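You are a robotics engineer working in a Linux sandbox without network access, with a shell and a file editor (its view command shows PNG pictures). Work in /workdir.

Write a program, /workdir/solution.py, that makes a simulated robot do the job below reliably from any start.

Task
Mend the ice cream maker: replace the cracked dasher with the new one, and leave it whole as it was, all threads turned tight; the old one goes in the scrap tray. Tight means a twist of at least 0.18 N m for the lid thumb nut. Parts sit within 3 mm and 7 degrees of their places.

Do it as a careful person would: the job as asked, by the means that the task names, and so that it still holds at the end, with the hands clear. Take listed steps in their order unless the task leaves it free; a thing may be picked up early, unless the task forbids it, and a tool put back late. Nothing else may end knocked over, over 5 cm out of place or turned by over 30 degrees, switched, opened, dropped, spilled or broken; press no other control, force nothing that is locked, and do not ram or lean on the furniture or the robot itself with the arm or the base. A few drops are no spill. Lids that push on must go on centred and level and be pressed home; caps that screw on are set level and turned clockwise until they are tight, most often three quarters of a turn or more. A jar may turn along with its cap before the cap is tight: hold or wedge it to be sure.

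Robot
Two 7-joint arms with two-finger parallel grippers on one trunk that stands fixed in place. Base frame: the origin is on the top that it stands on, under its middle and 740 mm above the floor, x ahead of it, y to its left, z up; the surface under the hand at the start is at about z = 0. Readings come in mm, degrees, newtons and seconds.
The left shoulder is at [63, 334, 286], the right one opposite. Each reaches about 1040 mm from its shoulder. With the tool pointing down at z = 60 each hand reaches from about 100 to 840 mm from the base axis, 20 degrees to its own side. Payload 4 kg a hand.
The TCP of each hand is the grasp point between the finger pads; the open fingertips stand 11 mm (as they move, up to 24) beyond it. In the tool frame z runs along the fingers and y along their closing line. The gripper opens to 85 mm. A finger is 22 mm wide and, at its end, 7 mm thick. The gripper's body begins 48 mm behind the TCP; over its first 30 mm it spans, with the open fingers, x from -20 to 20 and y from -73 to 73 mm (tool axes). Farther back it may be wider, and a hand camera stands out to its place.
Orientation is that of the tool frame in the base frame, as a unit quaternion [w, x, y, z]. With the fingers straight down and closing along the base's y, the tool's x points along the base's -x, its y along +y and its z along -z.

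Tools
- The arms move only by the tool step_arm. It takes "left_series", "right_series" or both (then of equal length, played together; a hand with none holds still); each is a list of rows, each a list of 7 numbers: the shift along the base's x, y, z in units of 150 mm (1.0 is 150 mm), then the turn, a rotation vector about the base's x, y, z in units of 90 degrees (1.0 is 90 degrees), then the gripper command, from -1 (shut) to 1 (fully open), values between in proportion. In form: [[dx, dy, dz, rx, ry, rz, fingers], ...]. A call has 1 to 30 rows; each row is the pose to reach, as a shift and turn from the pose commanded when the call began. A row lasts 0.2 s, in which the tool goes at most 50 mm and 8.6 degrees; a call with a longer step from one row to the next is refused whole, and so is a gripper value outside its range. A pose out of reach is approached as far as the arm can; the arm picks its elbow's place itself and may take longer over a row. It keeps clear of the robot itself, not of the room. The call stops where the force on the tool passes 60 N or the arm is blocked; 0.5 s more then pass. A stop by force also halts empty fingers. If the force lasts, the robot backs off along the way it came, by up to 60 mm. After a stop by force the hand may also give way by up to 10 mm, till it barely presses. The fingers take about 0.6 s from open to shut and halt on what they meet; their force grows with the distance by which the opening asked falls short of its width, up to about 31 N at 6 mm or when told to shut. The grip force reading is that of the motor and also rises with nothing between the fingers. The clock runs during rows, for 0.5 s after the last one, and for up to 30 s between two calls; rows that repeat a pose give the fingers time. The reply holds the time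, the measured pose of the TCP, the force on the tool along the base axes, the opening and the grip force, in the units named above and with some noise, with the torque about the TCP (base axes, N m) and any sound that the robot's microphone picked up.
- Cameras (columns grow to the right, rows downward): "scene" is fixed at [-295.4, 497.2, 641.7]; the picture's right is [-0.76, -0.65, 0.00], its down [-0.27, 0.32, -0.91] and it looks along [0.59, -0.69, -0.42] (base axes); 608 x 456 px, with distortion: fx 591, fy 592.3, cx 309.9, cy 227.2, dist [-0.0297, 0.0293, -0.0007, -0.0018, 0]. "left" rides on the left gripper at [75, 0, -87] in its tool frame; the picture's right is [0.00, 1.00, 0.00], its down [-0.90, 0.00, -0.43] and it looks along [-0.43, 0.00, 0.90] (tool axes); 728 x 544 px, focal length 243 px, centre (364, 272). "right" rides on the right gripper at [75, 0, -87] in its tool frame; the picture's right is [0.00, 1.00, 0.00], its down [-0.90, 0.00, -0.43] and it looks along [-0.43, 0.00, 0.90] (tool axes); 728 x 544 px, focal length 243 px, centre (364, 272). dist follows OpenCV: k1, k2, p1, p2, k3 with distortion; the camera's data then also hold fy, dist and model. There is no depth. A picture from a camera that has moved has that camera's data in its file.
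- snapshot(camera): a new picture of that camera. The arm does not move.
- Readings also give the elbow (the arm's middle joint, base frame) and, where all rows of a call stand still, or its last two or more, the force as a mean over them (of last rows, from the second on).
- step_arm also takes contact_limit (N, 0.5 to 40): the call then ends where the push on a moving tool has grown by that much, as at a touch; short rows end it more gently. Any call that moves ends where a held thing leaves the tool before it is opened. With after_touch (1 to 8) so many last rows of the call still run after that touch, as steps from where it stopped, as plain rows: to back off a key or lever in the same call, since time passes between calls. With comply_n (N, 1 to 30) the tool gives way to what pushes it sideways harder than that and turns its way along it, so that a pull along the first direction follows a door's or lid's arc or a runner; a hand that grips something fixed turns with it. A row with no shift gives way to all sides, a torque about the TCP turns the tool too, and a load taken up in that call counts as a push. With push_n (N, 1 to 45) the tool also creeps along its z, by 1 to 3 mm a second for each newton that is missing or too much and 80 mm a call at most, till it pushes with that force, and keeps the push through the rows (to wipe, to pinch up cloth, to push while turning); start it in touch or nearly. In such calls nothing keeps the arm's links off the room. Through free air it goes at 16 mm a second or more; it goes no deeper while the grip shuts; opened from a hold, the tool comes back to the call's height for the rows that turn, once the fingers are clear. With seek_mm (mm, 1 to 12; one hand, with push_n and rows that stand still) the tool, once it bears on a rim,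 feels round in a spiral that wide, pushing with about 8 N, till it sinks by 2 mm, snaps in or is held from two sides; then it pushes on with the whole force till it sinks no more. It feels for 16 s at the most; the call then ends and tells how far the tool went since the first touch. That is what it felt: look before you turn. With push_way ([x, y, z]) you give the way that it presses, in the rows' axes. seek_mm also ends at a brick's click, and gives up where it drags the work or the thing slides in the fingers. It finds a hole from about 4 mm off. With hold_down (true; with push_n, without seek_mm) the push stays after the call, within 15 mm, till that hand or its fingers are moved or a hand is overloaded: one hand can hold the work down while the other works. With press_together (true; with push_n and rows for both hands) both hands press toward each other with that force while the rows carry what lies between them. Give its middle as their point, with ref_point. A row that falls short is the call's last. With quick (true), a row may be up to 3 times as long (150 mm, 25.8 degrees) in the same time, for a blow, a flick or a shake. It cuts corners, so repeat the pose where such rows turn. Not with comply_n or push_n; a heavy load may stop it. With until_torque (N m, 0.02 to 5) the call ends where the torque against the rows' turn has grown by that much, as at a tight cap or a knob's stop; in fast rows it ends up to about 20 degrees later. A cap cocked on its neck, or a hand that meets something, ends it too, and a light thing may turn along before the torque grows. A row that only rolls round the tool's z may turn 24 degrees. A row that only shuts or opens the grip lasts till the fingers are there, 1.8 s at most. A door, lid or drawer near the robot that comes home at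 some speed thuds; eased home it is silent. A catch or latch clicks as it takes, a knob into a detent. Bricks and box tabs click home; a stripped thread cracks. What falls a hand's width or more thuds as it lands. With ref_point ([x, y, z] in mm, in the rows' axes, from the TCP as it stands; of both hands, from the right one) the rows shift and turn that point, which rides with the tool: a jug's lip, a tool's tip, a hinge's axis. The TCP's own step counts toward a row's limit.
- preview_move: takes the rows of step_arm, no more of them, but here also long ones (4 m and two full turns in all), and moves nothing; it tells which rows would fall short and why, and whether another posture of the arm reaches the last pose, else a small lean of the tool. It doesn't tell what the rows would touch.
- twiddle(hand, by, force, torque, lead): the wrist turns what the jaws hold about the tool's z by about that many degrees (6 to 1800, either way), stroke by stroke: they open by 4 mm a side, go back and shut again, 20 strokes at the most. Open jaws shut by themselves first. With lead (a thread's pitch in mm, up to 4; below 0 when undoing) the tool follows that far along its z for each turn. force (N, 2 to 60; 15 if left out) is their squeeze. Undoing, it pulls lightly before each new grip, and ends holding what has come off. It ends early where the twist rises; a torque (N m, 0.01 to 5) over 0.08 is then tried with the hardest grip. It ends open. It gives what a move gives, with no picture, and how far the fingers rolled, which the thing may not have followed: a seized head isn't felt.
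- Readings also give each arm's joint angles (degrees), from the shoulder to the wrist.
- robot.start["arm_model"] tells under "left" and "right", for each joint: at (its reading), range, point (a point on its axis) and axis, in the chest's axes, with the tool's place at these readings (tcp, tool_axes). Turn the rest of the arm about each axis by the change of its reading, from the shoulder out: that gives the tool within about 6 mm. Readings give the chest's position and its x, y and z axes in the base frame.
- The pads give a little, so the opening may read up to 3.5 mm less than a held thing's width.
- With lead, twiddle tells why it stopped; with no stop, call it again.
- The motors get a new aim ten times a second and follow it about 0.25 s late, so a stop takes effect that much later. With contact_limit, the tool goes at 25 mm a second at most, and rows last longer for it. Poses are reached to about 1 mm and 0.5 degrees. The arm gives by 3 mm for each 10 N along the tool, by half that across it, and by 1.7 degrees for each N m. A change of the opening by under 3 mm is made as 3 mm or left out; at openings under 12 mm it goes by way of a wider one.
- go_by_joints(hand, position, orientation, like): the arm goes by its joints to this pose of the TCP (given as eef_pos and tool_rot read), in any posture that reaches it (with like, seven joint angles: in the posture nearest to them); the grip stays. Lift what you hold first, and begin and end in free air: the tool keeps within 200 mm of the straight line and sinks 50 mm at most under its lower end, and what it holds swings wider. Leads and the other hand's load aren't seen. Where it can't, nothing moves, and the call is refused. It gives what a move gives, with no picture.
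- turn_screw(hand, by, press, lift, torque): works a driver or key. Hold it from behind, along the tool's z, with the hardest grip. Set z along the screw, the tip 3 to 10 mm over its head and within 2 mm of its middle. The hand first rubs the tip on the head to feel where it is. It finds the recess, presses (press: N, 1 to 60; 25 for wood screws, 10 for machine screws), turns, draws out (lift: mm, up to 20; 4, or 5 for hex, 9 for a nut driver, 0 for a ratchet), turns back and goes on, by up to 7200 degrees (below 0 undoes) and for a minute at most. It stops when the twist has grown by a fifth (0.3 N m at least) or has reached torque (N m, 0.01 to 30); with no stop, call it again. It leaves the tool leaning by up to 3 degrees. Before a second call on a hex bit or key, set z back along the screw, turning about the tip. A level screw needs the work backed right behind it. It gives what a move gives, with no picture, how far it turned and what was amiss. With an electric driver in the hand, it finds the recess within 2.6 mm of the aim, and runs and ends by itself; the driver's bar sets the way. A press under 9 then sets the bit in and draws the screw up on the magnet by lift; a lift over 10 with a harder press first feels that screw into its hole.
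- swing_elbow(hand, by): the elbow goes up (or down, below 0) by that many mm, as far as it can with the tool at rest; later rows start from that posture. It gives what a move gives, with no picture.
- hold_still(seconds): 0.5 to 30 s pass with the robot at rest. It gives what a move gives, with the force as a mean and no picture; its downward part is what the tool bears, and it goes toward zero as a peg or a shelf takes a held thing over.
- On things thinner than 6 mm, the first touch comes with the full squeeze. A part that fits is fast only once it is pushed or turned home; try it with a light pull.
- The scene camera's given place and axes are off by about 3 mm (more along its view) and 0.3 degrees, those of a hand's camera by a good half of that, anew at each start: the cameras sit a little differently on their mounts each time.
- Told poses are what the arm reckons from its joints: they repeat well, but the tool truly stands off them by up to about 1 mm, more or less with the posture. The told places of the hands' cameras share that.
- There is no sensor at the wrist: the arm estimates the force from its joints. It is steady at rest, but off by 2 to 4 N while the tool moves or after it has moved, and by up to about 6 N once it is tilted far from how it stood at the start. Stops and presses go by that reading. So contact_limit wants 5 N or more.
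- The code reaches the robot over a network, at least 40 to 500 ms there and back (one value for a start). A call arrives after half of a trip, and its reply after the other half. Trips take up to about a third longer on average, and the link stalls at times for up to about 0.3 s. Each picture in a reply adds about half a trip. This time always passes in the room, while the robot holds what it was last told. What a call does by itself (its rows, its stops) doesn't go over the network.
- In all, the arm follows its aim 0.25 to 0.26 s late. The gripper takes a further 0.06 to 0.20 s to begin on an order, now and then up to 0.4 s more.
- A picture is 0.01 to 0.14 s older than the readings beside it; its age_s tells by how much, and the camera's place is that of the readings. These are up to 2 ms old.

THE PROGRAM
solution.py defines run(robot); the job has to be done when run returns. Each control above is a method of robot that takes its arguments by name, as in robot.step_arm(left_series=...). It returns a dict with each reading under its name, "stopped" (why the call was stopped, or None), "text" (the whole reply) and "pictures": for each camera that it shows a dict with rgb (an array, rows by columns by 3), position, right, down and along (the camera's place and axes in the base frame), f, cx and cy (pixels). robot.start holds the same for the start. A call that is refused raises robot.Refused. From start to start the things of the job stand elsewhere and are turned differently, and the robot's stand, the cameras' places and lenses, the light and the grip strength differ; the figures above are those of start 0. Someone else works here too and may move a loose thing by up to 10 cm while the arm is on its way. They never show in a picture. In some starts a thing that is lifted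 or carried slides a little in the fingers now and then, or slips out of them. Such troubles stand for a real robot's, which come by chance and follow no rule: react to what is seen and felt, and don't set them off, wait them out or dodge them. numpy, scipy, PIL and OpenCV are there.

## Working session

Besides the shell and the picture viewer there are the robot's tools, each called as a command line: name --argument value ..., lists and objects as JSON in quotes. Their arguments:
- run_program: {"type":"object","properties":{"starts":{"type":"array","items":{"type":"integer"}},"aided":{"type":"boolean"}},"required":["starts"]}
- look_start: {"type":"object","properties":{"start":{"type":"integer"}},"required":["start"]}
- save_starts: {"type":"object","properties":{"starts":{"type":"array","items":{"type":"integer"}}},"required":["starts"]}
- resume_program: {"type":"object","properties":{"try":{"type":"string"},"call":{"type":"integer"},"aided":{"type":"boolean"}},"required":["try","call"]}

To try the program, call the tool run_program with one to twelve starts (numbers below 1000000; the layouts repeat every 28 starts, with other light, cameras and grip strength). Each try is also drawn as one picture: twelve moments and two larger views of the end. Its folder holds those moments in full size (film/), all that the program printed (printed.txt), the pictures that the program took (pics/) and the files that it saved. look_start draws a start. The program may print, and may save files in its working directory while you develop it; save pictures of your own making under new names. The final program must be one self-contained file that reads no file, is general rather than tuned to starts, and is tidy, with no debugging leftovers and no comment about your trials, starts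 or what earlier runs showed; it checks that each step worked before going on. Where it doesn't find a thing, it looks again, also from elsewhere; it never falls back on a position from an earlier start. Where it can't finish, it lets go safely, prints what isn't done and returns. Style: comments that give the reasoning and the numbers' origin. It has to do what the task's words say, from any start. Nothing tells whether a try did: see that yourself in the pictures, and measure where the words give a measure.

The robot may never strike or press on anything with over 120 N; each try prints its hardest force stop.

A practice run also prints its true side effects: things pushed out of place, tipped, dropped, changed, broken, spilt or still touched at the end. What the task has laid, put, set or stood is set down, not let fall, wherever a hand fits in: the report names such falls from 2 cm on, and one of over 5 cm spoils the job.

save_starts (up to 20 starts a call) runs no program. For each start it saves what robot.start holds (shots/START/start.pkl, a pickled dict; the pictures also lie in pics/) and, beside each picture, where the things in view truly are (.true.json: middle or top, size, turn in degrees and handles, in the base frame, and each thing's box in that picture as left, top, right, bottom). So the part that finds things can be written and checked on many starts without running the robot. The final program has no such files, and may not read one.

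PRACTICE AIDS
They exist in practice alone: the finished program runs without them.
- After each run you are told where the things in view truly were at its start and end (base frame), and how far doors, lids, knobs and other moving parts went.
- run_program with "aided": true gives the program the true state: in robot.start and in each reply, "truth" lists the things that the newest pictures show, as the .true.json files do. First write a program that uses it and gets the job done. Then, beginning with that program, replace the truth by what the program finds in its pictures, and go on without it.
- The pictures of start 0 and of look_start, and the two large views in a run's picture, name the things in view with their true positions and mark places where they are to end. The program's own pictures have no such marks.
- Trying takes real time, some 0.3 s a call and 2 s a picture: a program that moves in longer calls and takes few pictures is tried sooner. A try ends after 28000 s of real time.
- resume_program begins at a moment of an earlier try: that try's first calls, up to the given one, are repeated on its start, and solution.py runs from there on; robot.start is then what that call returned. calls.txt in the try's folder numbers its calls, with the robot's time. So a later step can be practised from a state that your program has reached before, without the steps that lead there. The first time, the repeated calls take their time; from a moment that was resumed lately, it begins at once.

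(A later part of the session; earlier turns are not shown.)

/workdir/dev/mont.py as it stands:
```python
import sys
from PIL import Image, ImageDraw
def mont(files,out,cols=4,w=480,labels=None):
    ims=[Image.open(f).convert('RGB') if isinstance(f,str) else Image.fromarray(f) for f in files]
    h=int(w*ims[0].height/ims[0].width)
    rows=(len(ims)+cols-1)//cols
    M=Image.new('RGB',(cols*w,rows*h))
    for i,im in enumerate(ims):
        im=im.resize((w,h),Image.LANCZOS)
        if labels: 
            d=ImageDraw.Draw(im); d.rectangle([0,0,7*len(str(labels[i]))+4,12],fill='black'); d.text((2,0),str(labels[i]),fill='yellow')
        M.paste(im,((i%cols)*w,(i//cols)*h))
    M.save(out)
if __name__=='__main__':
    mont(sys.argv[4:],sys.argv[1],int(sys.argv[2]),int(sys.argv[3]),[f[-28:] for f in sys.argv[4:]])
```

View /workdir/dev/m1.png

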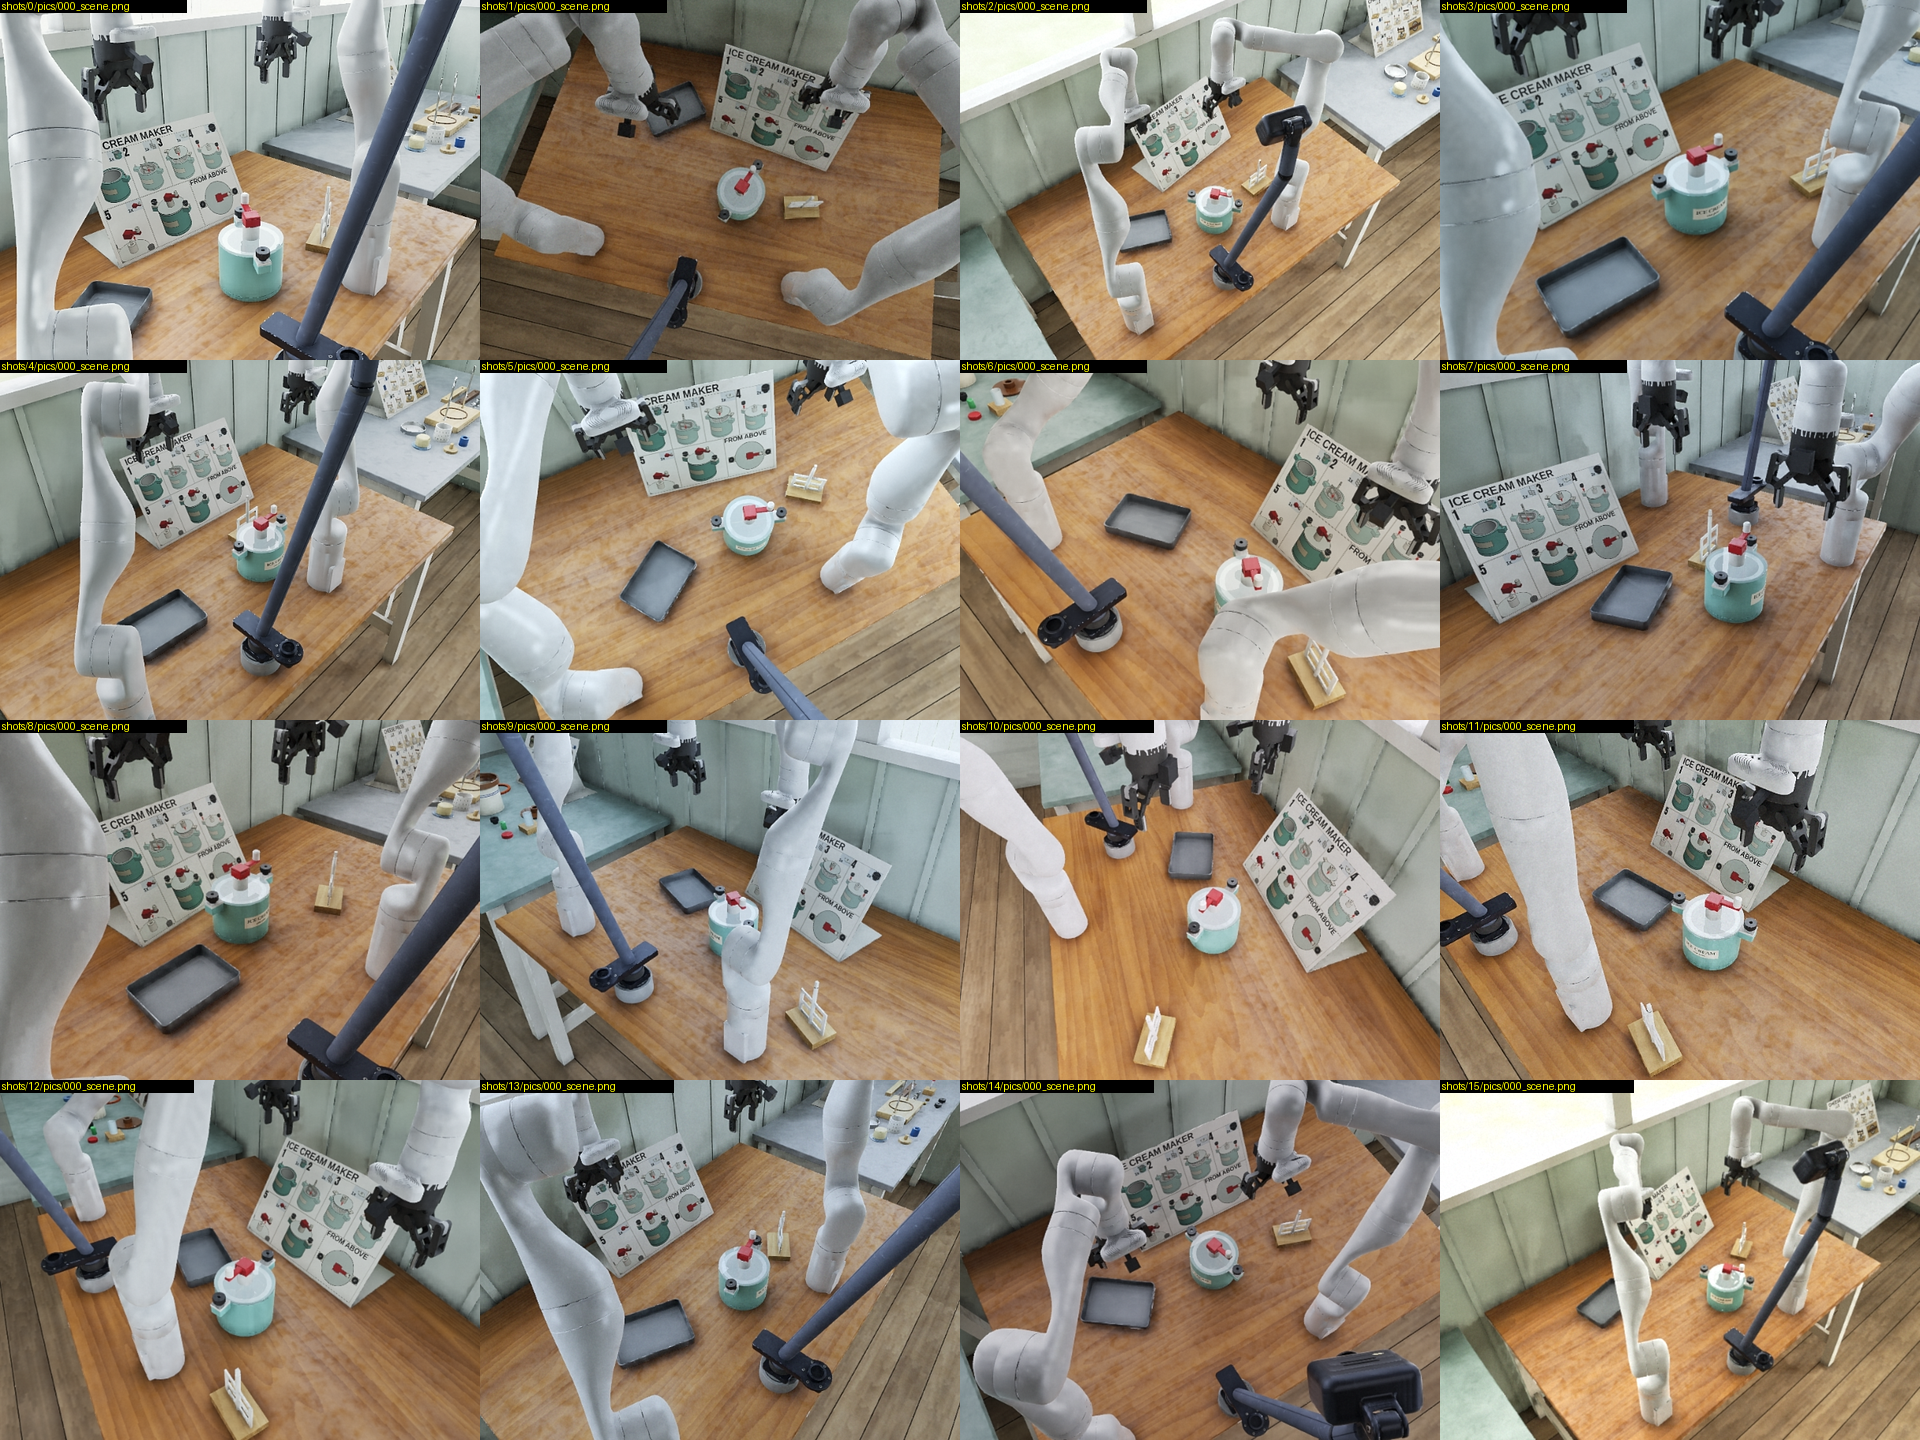

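View /workdir/dev/m2.png

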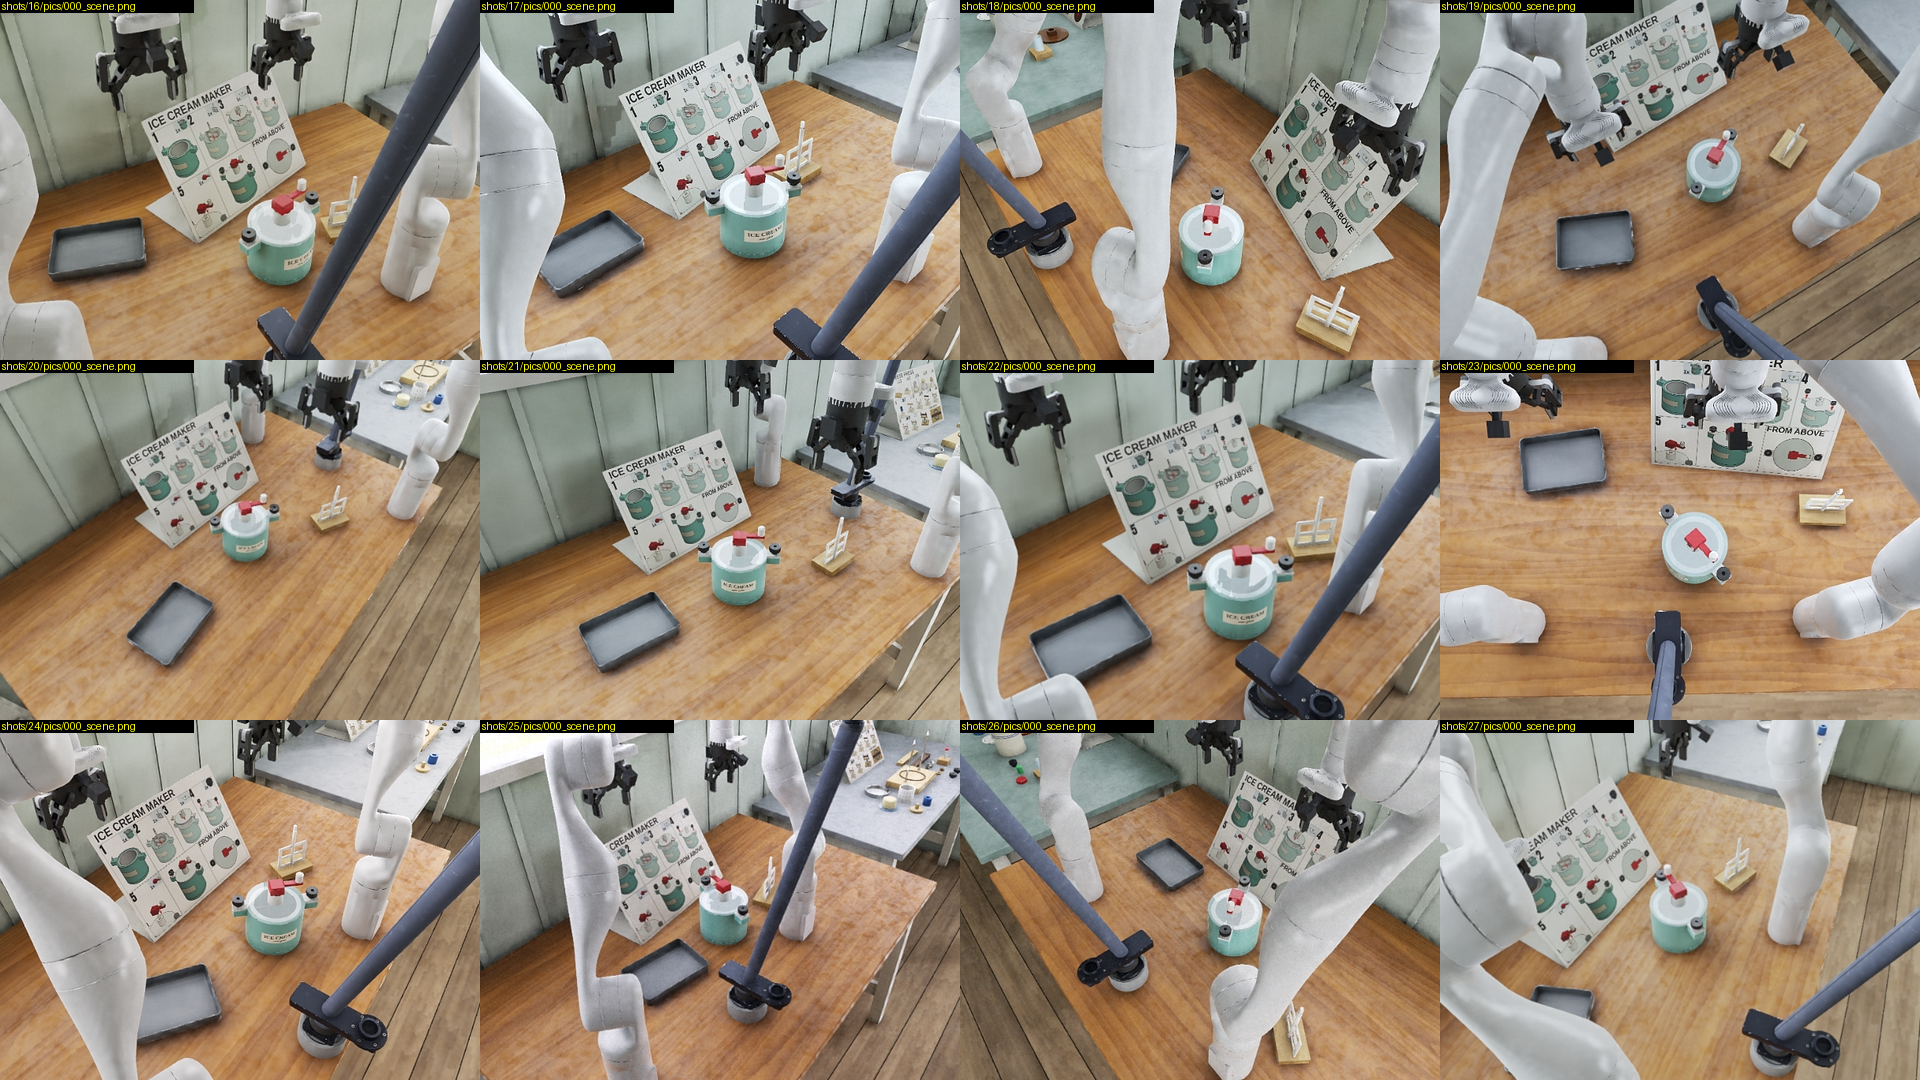

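```bash
cd /workdir; cat > dev/lib0.py <<'E'
import numpy as np, cv2, pickle
from scipy.spatial.transform import Rotation as Rot

DOWN = np.diag([-1.0, 1.0, -1.0])
def rz(a): return Rot.from_euler('z', a, degrees=True).as_matrix()
def down(yaw): return rz(yaw) @ DOWN
def quat2R(q): return Rot.from_quat([q[1], q[2], q[3], q[0]]).as_matrix()
def R2quat(R):
    q = Rot.from_matrix(R).as_quat(); return [float(q[3]), float(q[0]), float(q[1]), float(q[2])]
CAM_P = np.array([75., 0, -87])
CAM_R = np.array([[0, 1, 0], [-0.9026, 0, -0.4305], [-0.4305, 0, 0.9026]]).T

class Arm:
    def __init__(s, robot, name):
        s.robot, s.name = robot, name
        s.take(robot.start); s.sync()
        s.g = 1.0 if s.r[name+'_grasp_force'] < 5 and s.gap>84 else (s.gap/42.5-1 if s.r[name+'_grasp_force'] < 5 else -1.0)
    def take(s, r):
        s.r = r; n = s.name
        s.p = np.array(r[n+'_eef_pos']); s.R = quat2R(r[n+'_tool_rot'])
        s.f = np.array(r[n+'_wrist_force']); s.t = np.array(r[n+'_torque']); s.gap = r[n+'_finger_gap']
        s.q = np.array(r[n+'_joint angles'])
        return r
    def sync(s): s.cp, s.cR = s.p.copy(), s.R.copy()
    def say(s, tag):
        extra = [l for l in s.r['text'].split('\n') if not l.startswith(('left_', 'right_', 'chest', 'clock'))]
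        e = Rot.from_matrix(s.R @ DOWN).as_euler('xyz', degrees=True)
        print(tag, s.name, 't=%.1f' % s.r['clock'], 'p', s.p, 'cp', s.cp.round(1), 'e', e.round(2), 'f', s.f, 'tq', s.t, 'gap', s.gap, 'gf', s.r[s.name+'_grasp_force'], 'q', s.q.round(0), 'STOP' if s.r['stopped'] else '', s.r['stopped'] or '', extra, list(s.r.get('pictures', {})))
    def move(s, p=None, R=None, gap=None, v=40, w=8, hold=0, tag='move', **kw):
        p = s.cp if p is None else np.array(p, float); R = s.cR if R is None else R
        if gap is not None: s.g = float(np.clip(gap/42.5-1, -1, 1))
        d = p - s.cp; rv = Rot.from_matrix(R @ s.cR.T).as_rotvec(degrees=True)
        n = max(1, int(np.ceil(max(np.linalg.norm(d)/v, np.linalg.norm(rv)/w))))
        fr = [(i+1)/n for i in range(n)] + [1.0]*hold
        base = 0
        while fr:
            part, fr = fr[:30], fr[30:]
            rows = [[*(d*(f-base)/150), *(rv*(f-base)/90), s.g] for f in part]
            rows = [[float(x) for x in r] for r in rows]
            s.take(s.robot.step_arm(**{s.name+'_series': rows}, **kw))
            base = part[-1]
            if s.r['stopped']: break
        if s.r['stopped'] or 'push_n' in kw or 'comply_n' in kw: s.sync()
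        else: s.cp, s.cR = p.copy(), R.copy()
        s.say(tag)
        return s.r
    def snap(s, cam=None):
        r = s.robot.snapshot(camera=cam or s.name)
        return r
    def camto(s, c, target, yaw, **kw):
        """camera at c looking at target; yaw = base direction of picture 'down' roughly"""
        a = np.array(target, float) - c; a /= np.linalg.norm(a)
        right = rz(yaw) @ [0, 1, 0]; right -= a*(a@right); right /= np.linalg.norm(right)
        dn = np.cross(a, right)
        R = np.stack([right, dn, a], 1) @ CAM_R.T
        U,_,Vt=np.linalg.svd(R); R=U@Vt
        return s.move(np.array(c) - R @ CAM_P, R, **kw)
def thing(r, name):
    t = r['truth']
    t = t['things'] if isinstance(t, dict) else t
    return [x for x in t if x['name'] == name]
E
cat > dev/t1.py <<'E'
def run(robot):
    print(robot.start.get('truth'))
    print([x for x in dir(robot) if not x.startswith('_')])
    L, R = Arm(robot,'left'), Arm(robot,'right')
    L.move([350, 350, 400])
    print(L.r['text'])
    c = np.array([248.,-164,0]); yaw=-35
    R.move([400,-210,390], down(-6))
    R.camto([400,-210,290],[560,-220,150],-6)
    r=R.snap(); print(r['text'], r.keys(), r.get('truth'))
    for y in (-100,-210,-320):
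        R.camto([430,y,270],[560,y-10,150],-6)
        R.snap()
    R.move([330,-210,390], down(0))
    for a in (-35,55,-125):
        R.move(c+[0,0,260], down(a)); R.snap()
        R.move(c+[0,0,220], down(a)); R.snap()
    R.move(c+[0,0,300], down(-125))
    d=np.array([214.,-418,0])
    for a in (-161,-71):
        R.move(d+[0,0,300], down(a))
        R.move(d+[0,0,185], down(a)); R.snap()
        R.move(d+[0,0,145], down(a)); R.snap()
        R.move(d+[0,0,300], down(a))
E
cat dev/lib0.py dev/t1.py > solution.py
```

```text
(no output)
```

run_program --starts '[0]' --aided true

```text
start 0: the program ran to its end; ended at 57 s after 36 calls; force stops 0; side effects: none; picture: runs/003_start0/film.png
truly, at the start (base frame, mm): ice cream tub middle [248.0, -164.0, 68.0], turned -35.0 degrees; new dasher middle [214.0, -418.0, 82.0], turned -71.0 degrees; ice cream lid middle [248.0, -164.0, 134.0], turned -35.0 degrees; ice cream crank middle [267.0, -177.0, 176.0], turned -35.0 degrees; lid thumb nut middle [176.0, -114.0, 132.0], turned -35.0 degrees; lid thumb nut middle [321.0, -214.0, 132.0], turned -35.0 degrees; cracked dasher middle [248.0, -164.0, 94.0], turned -35.0 degrees; scrap top [379.0, 134.0, 4.0], turned -61.0 degrees; ice cream leaflet middle [588.0, -223.0, 133.0], turned -96.0 degrees; scrap tray middle [379.0, 134.0, 15.0], turned -61.0 degrees; dasher holder middle [214.0, -418.0, 11.0], turned -71.0 degrees
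truly, at the end (base frame, mm): ice cream tub middle [248.0, -164.0, 68.0], turned -35.0 degrees; new dasher middle [214.0, -418.0, 82.0], turned -71.0 degrees; ice cream lid middle [248.0, -164.0, 134.0], turned -35.0 degrees; ice cream crank middle [267.0, -177.0, 176.0], turned -35.0 degrees; lid thumb nut middle [176.0, -114.0, 132.0], turned -35.0 degrees; lid thumb nut middle [321.0, -214.0, 132.0], turned -35.0 degrees; cracked dasher middle [248.0, -164.0, 94.0], turned -35.0 degrees; scrap top [379.0, 134.0, 4.0], turned -61.0 degrees; dasher holder middle [214.0, -418.0, 11.0], turned -71.0 degrees; scrap tray middle [379.0, 134.0, 15.0], turned -61.0 degrees
 joints allow a turn about the tool's z of: [290.0, -150.0]"] []
move right t=38.1 p [ 247.8 -164.4  300.1] cp [ 248. -164.  300.] e [ 5.0000e-02  1.0000e-01 -1.2487e+02] f [-0.4  1.1  0. ] tq [-0.22  0.01 -0.07] gap 85.1 gf 0.1 q [153.  16. 132. 116. -13.  76.  38.]   ["right joints allow a turn about the tool's z of: [280.0, -140.0]"] []
move right t=41.0 p [ 214.5 -418.3  300.4] cp [ 214. -418.  300.] e [-9.0000e-02  1.3000e-01 -1.6077e+02] f [-1.5  1.6  0.2] tq [-0.23 -0.22 -0.07] gap 85.1 gf 0.1 q [116.  20. 164. 122.  -6.  77.  69.]   ["right joints allow a turn about the tool's z of: [240.0, -110.0]"] []
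move right t=43.1 p [ 213.8 -418.1  185.4] cp [ 214. -418.  185.] e [-2.1000e-01  1.5000e-01 -1.6089e+02] f [0.1 0.9 0.6] tq [-0.21 -0.17 -0.33] gap 85.1 gf 0.0 q [108.  11. 152. 140.  -7.  50.  68.]   ["right joints allow a turn about the tool's z of: [210.0, -110.0]"] []
move right t=46.0 p [ 214.6 -418.7  145.3] cp [ 214. -418.  145.] e [-2.1000e-01  1.5000e-01 -1.6077e+02] f [0.7 2.  2. ] tq [-0.23 -0.02 -0.21] gap 85.1 gf 0.0 q [137.   2. 176. 145.  -1.  37.  58.]   ["right joints allow a turn about the tool's z of: [230.0, -120.0]"] []
move right t=48.0 p [ 214.2 -418.2  300.5] cp [ 214. -418.  300.] e [ 1.5000e-01  2.1000e-01 -1.6077e+02] f [ 0.3  1.  -0.7] tq [-0.06  0.06 -0.19] gap 85.1 gf 0.0 q [108.  22. 159. 123.  -8.  78.  73.]   ["right joints allow a turn about the tool's z of: [240.0, -110.0]"] []
move right t=51.1 p [ 214.3 -418.6  299.7] cp [ 214. -418.  300.] e [  0.19   0.13 -71.04] f [-0.2  1.6  0.6] tq [-0.44 -0.07  0.01] gap 85.1 gf 0.1 q [117.  20. 164. 122.  -6.  77. 158.]   ["right joints allow a turn about the tool's z of: [240.0, -20.0]"] []
move right t=52.4 p [ 214.1 -418.7  184.8] cp [ 214. -418.  185.] e [ 5.00e-02  3.20e-01 -7.12e+01] f [0.3 0.6 1.5] tq [-0.09  0.15 -0.3 ] gap 85.1 gf 0.2 q [116.  10. 158. 140.  -5.  50. 155.]   ["right joints allow a turn about the tool's z of: [290.0, -20.0]"] []
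move right t=54.8 p [ 213.9 -418.7  144.6] cp [ 214. -418.  145.] e [  0.12   0.23 -71.2 ] f [-0.6  0.9  1. ] tq [ 0.05  0.05 -0.06] gap 85.1 gf 0.1 q [135.   2. 173. 145.  -1.  37. 148.]   ["right joints allow a turn about the tool's z of: [320.0, -30.0]"] []
move right t=56.7 p [ 214.2 -418.8  299.6] cp [ 214. -418.  300.] e [ 3.20e-01 -5.00e-02 -7.12e+01] f [0.4 1.4 0.1] tq [-0.23 -0.04 -0.3 ] gap 85.1 gf 0.1 q [118.  20. 165. 122.  -5.  77. 158.]   ["right joints allow a turn about the tool's z of: [240.0, -20.0]"] []
```

```bash
cd /workdir; ls runs/003_start0 runs/003_start0/pics; cut -c1-1500 runs/003_start0/printed.txt | head -60; head -12 runs/003_start0/calls.txt | cut -c1-300
```

```text
runs/003_start0:
calls.txt
film
film.png
pics
printed.txt
solution.py

runs/003_start0/pics:
000_left.json
000_left.png
000_right.json
000_right.png
000_scene.json
000_scene.png
006_right.json
006_right.png
008_right.json
008_right.png
010_right.json
010_right.png
013_right.json
013_right.png
017_right.json
017_right.png
019_right.json
019_right.png
021_right.json
021_right.png
024_right.json
024_right.png
027_right.json
027_right.png
029_right.json
029_right.png
034_right.json
034_right.png
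036_right.json
036_right.png
042_right.json
042_right.png
044_right.json
044_right.png
[{'name': 'ice cream tub', 'centre': [248.0, -164.0, 68.0], 'size': [204.0, 140.0, 135.0], 'yaw': -35.0, 'tilt': 0, 'foot_top_z': [0.0, 135.0]}, {'name': 'new dasher', 'centre': [214.0, -418.0, 82.0], 'size': [96.0, 10.0, 152.0], 'yaw': -71.0, 'tilt': 0, 'foot_top_z': [6.0, 158.0]}, {'name': 'ice cream lid', 'centre': [248.0, -164.0, 134.0], 'size': [204.0, 140.0, 38.0], 'yaw': -35.0, 'tilt': 0, 'foot_top_z': [115.0, 153.0]}, {'name': 'ice cream crank', 'centre': [267.0, -177.0, 176.0], 'size': [77.0, 32.0, 46.0], 'yaw': -35.0, 'tilt': 1, 'foot_top_z': [153.0, 199.0]}, {'name': 'lid thumb nut', 'centre': [176.0, -114.0, 132.0], 'size': [28.0, 28.0, 21.0], 'yaw': -35.0, 'tilt': 0, 'foot_top_z': [121.0, 142.0]}, {'name': 'lid thumb nut', 'centre': [321.0, -214.0, 132.0], 'size': [28.0, 28.0, 21.0], 'yaw': -35.0, 'tilt': 0, 'foot_top_z': [121.0, 142.0]}, {'name': 'cracked dasher', 'centre': [248.0, -164.0, 94.0], 'size': [96.0, 10.0, 152.0], 'yaw': -35.0, 'tilt': 0, 'foot_top_z': [18.0, 170.0]}, {'name': 'scrap', 'top': [379.0, 134.0, 4.0], 'size': [194.0, 134.0], 'yaw': -61.0}, {'name': 'ice cream leaflet', 'centre': [588.0, -223.0, 133.0], 'size': [420.0, 193.0, 265.0], 'yaw': -96.0, 'tilt': 0, 'foot_top_z': [0.0, 265.0]}, {'name': 'scrap tray', 'centre': [379.0, 134.0, 15.0], 'size': [200.0, 140.0, 30.0], 'yaw': -61.0, 'tilt': 0, 'foot_top_z': [0.0, 30.0]}, {'name': 'dasher holder', 'centre': [214.0, -418.0, 11.0], 'size': [110.0, 70.0, 21.0], 'yaw': -71.0, 'tilt': 0, 'foot_t
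['Refused', 'start']
move left t=5.0 p [349.6 350.1 400.2] cp [350. 350. 400.] e [0. 0. 0.] f [-0.4 -1.3  1.1] tq [ 0.12 -0.22 -0.02] gap 85.1 gf 0.2 q [ 58.  -8.  54.  94.   7.  91. 175.]   ["left joints allow a turn about the tool's z of: [0.0, -350.0]"] []
clock: 5.0
left_eef_pos: [349.6, 350.1, 400.2]
left_tool_rot: [0.0, 0.0, 1.0, 0.0]
left_wrist_force: [-0.4, -1.3, 1.1]
left_torque: [0.12, -0.22, -0.02]
left_finger_gap: 85.1
left_grasp_force: 0.2
left_joint angles: [58.4, -8.5, 53.9, 93.9, 6.8, 91.1, 175.3]
left_elbow: [36.9, 383.1, 702.9]
right_eef_pos: [419.7, -465.8, 390.8]
right_tool_rot: [0.001, 0.001, 1.0, 0.0]
right_wrist_force: [-0.1, -0.1, -0.1]
right_torque: [0.03, -0.03, 0.02]
right_finger_gap: 85.1
right_grasp_force: 0.1
right_joint angles: [24.5, 13.0, 59.3, 82.0, -11.2, 91.2, -146.2]
right_elbow: [155.1, -296.0, 695.2]
left joints allow a turn about the tool's z of: [0.0, -350.0]
chest position: [-0.2, 0.1, 285.8]
chest axes: [[1.0, 0.0, 0.0], [0.0, 1.0, 0.0], [0.0, 0.0, 1.0]]
move right t=8.3 p [ 400.2 -211.   390.2] cp [ 400. -210.  390.] e [ 0.22  0.13 -5.73] f [0.5 0.9 0.5] tq [-0.09  0.   -0.34] gap 85.1 gf 0.1 q [  84.   23.   96.   86.  -23.   96. -175.]   ["right joints allow a turn about the tool's z of: [30.0, -360.0]"] []
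move right t=10.8 p [ 503.2 -217.4  240.1] cp [ 503.1 -217.3  239.9] e [  1.37 -23.15  -4.96] f [0.4 0.7 1.8] tq [-0.24  0.1  -0.13] gap 85.1 gf 0.0 q [  80.   38.   96.  114.  -53.   54. -149.]   ["right joints allow a turn about the tool's z of: [40.0, -360.0]"] []
taken dict_keys(['stopped', 'text', 'taken', 'truth', 'pictures']) [{'name': 'ice cream tub', 'centre': [248.0, -164.0, 68.0], 'size': [204.0, 140.0, 135.0], 'yaw': -35.0, 'tilt': 0, 'foot_top_z': [0.0, 135.0]}, {'name': 'new dasher', 'centre': [214.0, -418.0, 82.0], 'size': [96.0, 10.0, 152.0], 'yaw': -71.0, 'tilt': 0, 'foot_top_z': [6.0, 158.0]}, {'name': 'ice cream lid', 'centre': [248.0, -164.0, 134.0], 'size': [204.0, 140.0, 38.0], 'yaw': -35.0, 'tilt': 0, 'foot_top_z': [115.0, 153.0]}, {'name': 'ice cream crank', 'centre': [267.0, -177.0, 176.0], 'size': [77.0, 32.0, 46.0], 'yaw': -35.0, 'tilt': 1, 'foot_top_z': [153.0, 199.0]}, {'name': 'lid thumb nut', 'centre': [176.0, -114.0, 132.0], 'size': [28.0, 28.0, 21.0], 'yaw': -35.0, 'tilt': 0, 'foot_top_z': [121.0, 142.0]}, {'name': 'lid thumb nut', 'centre': [321.0, -214.0, 132.0], 'size': [28.0, 28.0, 21.0], 'yaw': -35.0, 'tilt': 0, 'foot_top_z': [121.0, 142.0]}, {'name': 'cracked dasher', 'centre': [248.0, -164.0, 94.0], 'size': [96.0, 10.0, 152.0], 'yaw': -35.0, 'tilt': 0, 'foot_top_z': [18.0, 170.0]}, {'name': 'scrap', 'top': [379.0, 134.0, 4.0], 'size': [194.0, 134.0], 'yaw': -61.0}, {'name': 'ice cream leaflet', 'centre': [588.0, -223.0, 133.0], 'size': [420.0, 193.0, 265.0], 'yaw': -96.0, 'tilt': 0, 'foot_top_z': [0.0, 265.0]}, {'name': 'dasher holder', 'centre': [214.0, -418.0, 11.0], 'size': [110.0, 70.0, 21.0], 'yaw': -71.0, 'tilt': 0, 'foot_top_z': [0.0, 21.0]}, {'name': 'scrap tray', 'centre': [379.0, 134.0, 15
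move right t=13.2 p [ 532.3 -109.3  217.8] cp [ 531.7 -108.4  217.2] e [  0.8  -22.    -5.29] f [-0.3  1.   0.4] tq [-0.19 -0.06  0.02] gap 85.1 gf 0.1 q [  81.   49.   89.  102.  -56.   60. -166.]   ["right joints allow a turn about the tool's z of: [20.0, -360.0]"] []
move right t=15.6 p [ 531.9 -217.7  217.4] cp [ 531.7 -218.4  217.2] e [  0.67 -22.01  -5.27] f [1.1 0.9 0.5] tq [-0.29  0.15 -0.07] gap 85.1 gf 0.0 q [  73.   42.   89.  111.  -56.   55. -149.]   ["right joints allow a turn about the tool's z of: [30.0, -360.0]"] []
move right t=18.1 p [ 531.8 -328.2  217.2] cp [ 531.7 -328.4  217.2] e [  0.8  -22.    -5.29] f [-0.3  2.   1.9] tq [-0.33 -0.01 -0.31] gap 85.1 gf 0.1 q [  58.   35.   86.  114.  -56.   52. -133.]   ["right joints allow a turn about the tool's z of: [50.0, -360.0]"] []
move right t=20.8 p [ 330.  -210.3  389.8] cp [ 330. -210.  390.] e [-0.34 -0.34  0.12] f [ 1.1  0.8 -0.5] tq [-0.13  0.11 -0.25] gap 85.1 gf 0.0 q [  98.   33.  123.   96.  -28.  102. -157.]   ["right joints allow a turn about the tool's z of: [40.0, -360.0]"] []
move right t=23.2 p [ 248.1 -164.7  260.8] cp [ 248. -164.  260.] e [ 3.00e-02 -1.10e-01 -3.48e+01] f [0.8 0.6 0.8] tq [ 0.03  0.04 -0.32] gap 85.1 gf 0.1 q [ 101.   58.  134.  121.  -39.  103. -175.]   ["right joints allow a turn about the tool's z of: [10.0, -360.0]"] []
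move right t=24.5 p [ 248.2 -164.6  220. ] cp [ 248. -164.  220.] e [ 3.00e-02 -1.10e-01 -3.48e+01] f [1.1 1.2 1.6] tq [-0.17  0.   -0.16] gap 85.1 gf 0.0 q [ 100.   62.  130.  127.  -43.   99. -173.]   ["right joints allow a turn about the tool's z of: [20.0, -360.0]"] []
move right t=28.1 p [ 248.3 -163.6  260.5] cp [ 248. -164.  260.] e [-0.2   0.11 55.44] f [-0.4  0.8 -1.2] tq [-0.02 -0.24 -0.18] gap 85.1 gf 0.0 q [ 121.   36.  122.  121.  -31.   81. -112.]   ["right joints allow a turn about the tool's z of: [100.0, -320.0]"] []
move right t=29.6 p [ 248.1 -164.8  220.5] cp [ 248. -164.  220.] e [-0.15  0.21 55.18] f [-0.5  1.1  1.7] tq [-0.22 -0.12 -0.14] gap 85.1 gf 0.0 q [ 118.   37.  116.  127.  -34.   74. -111.]   ["right joints allow a turn about the tool's z of: [110.0, -330.0]"] []
move right t=35.2 p [ 247.9 -164.7  260.5] cp [ 248. -164.  260.] e [ 5.0000e-02  1.0000e-01 -1.2472e+02] f [-0.4  1.6 -1.2] tq [-0.24 -0.29 -0.26] gap 85.1 gf 0.1 q [152.  13. 127. 122. -12.  67.  36.]   ["right joints allow a turn about the tool's z of: [280.0, -140.0]"] []
move right t=36.5 p [ 248.3 -164.8  220.1] cp [ 248. -164.  220.] e [-5.0000e-02 -1.0000e-01 -1.2487e+02] f [-0.5  0.5  2.2] tq [-0.05  0.    0.04] gap 85.1 gf 0.0 q [148.   8. 118. 127.  -8.  57.  30.]   ["right joints allow a turn about the tool's z of: [290.0, -150.0]"] []
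move right t=38.1 p [ 247.8 -164.4  300.1] cp [ 248. -164.  300.] e [ 5.0000e-02  1.0000e-01 -1.2487e+02] f [-0.4  1.1  0. ] tq [-0.22  0.01 -0.07] gap 85.1 gf 0.1 q [153.  16. 132. 116. -13.  76.  38.]   ["right joints allow a turn about the tool's z of: [280.0, -140.0]"] []
move right t=41.0 p [ 214.5 -418.3  300.4] cp [ 214. -418.  300.] e [-9.0000e-02  1.3000e-01 -1.6077e+02] f [-1.5  1.6  0.2] tq [-0.23 -0.22 -0.07] gap 85.1 gf 0.1 q [116.  20. 164. 122.  -6.  77.  69.]   ["right joints allow a turn about the tool's z of: [240.0, -110.0]"] []
move right t=43.1 p [ 213.8 -418.1  185.4] cp [ 214. -418.  185.] e [-2.1000e-01  1.5000e-01 -1.6089e+02] f [0.1 0.9 0.6] tq [-0.21 -0.17 -0.33] gap 85.1 gf 0.0 q [108.  11. 152. 140.  -7.  50.  68.]   ["right joints allow a turn about the tool's z of: [210.0, -110.0]"] []
move right t=46.0 p [ 214.6 -418.7  145.3] cp [ 214. -418.  145.] e [-2.1000e-01  1.5000e-01 -1.6077e+02] f [0.7 2.  2. ] tq [-0.23 -0.02 -0.21] gap 85.1 gf 0.0 q [137.   2. 176. 145.  -1.  37.  58.]   ["right joints allow a turn about the tool's z of: [230.0, -120.0]"] []
move right t=48.0 p [ 214.2 -418.2  300.5] cp [ 214. -418.  300.] e [ 1.5000e-01  2.1000e-01 -1.6077e+02] f [ 0.3  1.  -0.7] tq [-0.06  0.06 -0.19] gap 85.1 gf 0.0 q [108.  22. 159. 123.  -8.  78.  73.]   ["right joints allow a turn about the tool's z of: [240.0, -110.0]"] []
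move right t=51.1 p [ 214.3 -418.6  299.7] cp [ 214. -418.  300.] e [  0.19   0.13 -71.04] f [-0.2  1.6  0.6] tq [-0.44 -0.07  0.01] gap 85.1 gf 0.1 q [117.  20. 164. 122.  -6.  77. 158.]   ["right joints allow a turn about the tool's z of: [240.0, -20.0]"] []
move right t=52.4 p [ 214.1 -418.7  184.8] cp [ 214. -418.  185.] e [ 5.00e-02  3.20e-01 -7.12e+01] f [0.3 0.6 1.5] tq [-0.09  0.15 -0.3 ] gap 85.1 gf 0.2 q [116.  10. 158. 140.  -5.  50. 155.]   ["right joints allow a turn about the tool's z of: [290.0, -20.0]"] []
move right t=54.8 p [ 213.9 -418.7  144.6] cp [ 214. -418.  145.] e [  0.12   0.23 -71.2 ] f [-0.6  0.9  1. ] tq [ 0.05  0.05 -0.06] gap 85.1 gf 0.1 q [135.   2. 173. 145.  -1.  37. 148.]   ["right joints allow a turn about the tool's z of: [320.0, -30.0]"] []
move right t=56.7 p [ 214.2 -418.8  299.6] cp [ 214. -418.  300.] e [ 3.20e-01 -5.00e-02 -7.12e+01] f [0.4 1.4 0.1] tq [-0.23 -0.04 -0.3 ] gap 85.1 gf 0.1 q [118.  20. 165. 122.  -5.  77. 158.]   ["right joints allow a turn about the tool's z of: [240.0, -20.0]"] []
1 5.0 s step_arm
2 8.3 s step_arm
3 10.8 s step_arm
4 11.0 s snapshot
5 13.2 s step_arm
6 13.4 s snapshot
7 15.6 s step_arm
8 15.9 s snapshot
9 18.1 s step_arm
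10 18.3 s snapshot
11 20.8 s step_arm
12 23.2 s step_arm
```

View /workdir/runs/003_start0/film.png

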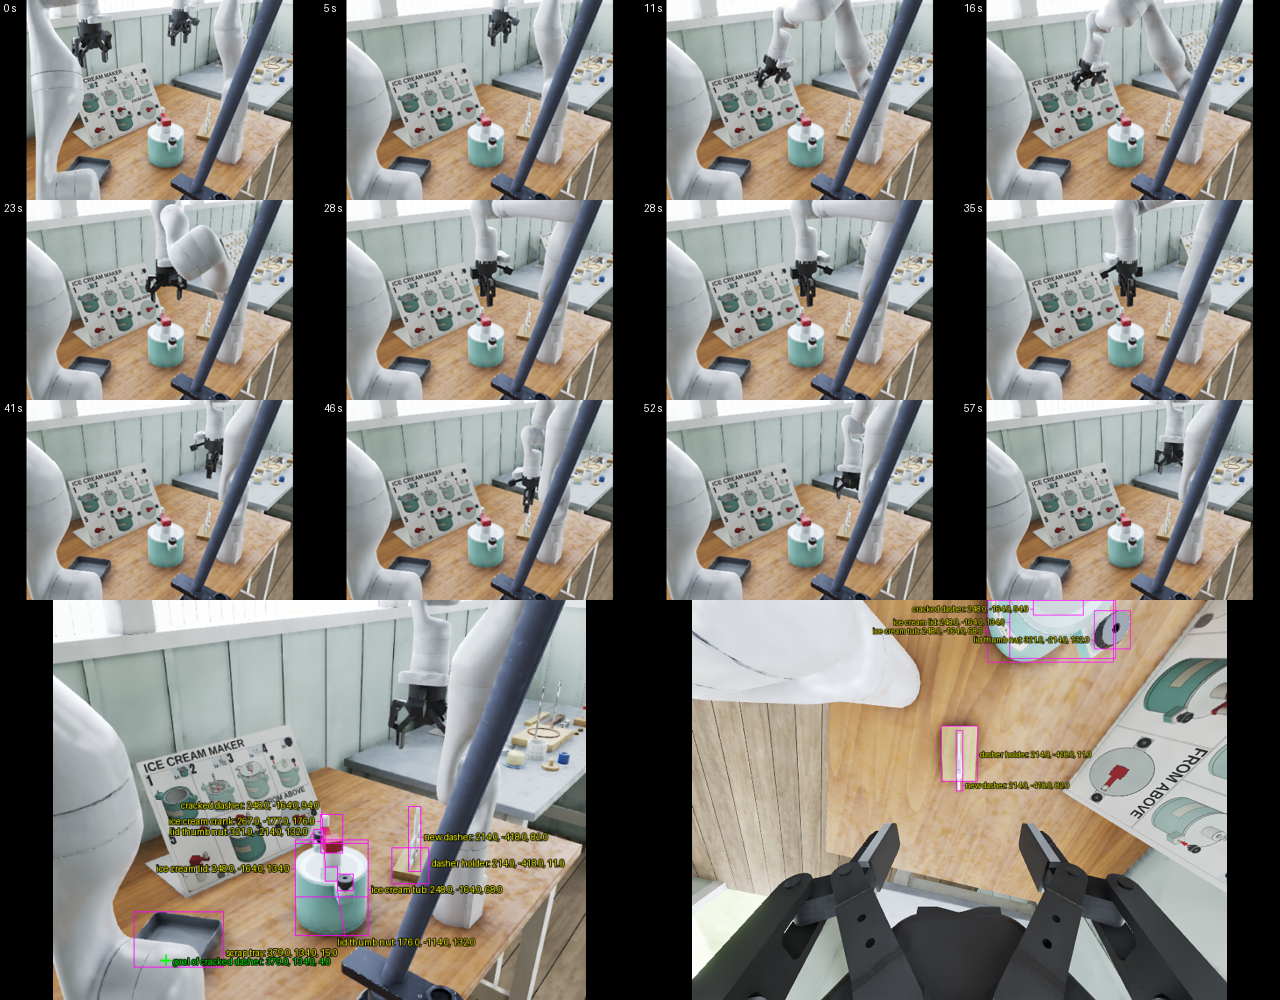

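```bash
cd /workdir; python3 - <<'E'
import sys; sys.path.insert(0,'dev')
from mont import mont
from PIL import Image
import numpy as np
P='runs/003_start0/pics/%03d_right.png'
mont([np.array(Image.open(P%i).convert('RGB').rotate(180)) for i in (6,8,10,13)],'dev/m1.png',2,900)
mont([P%i for i in (19,24,29,34,36,44)],'dev/m2.png',2,800)
E
```

```text
(no output)
```

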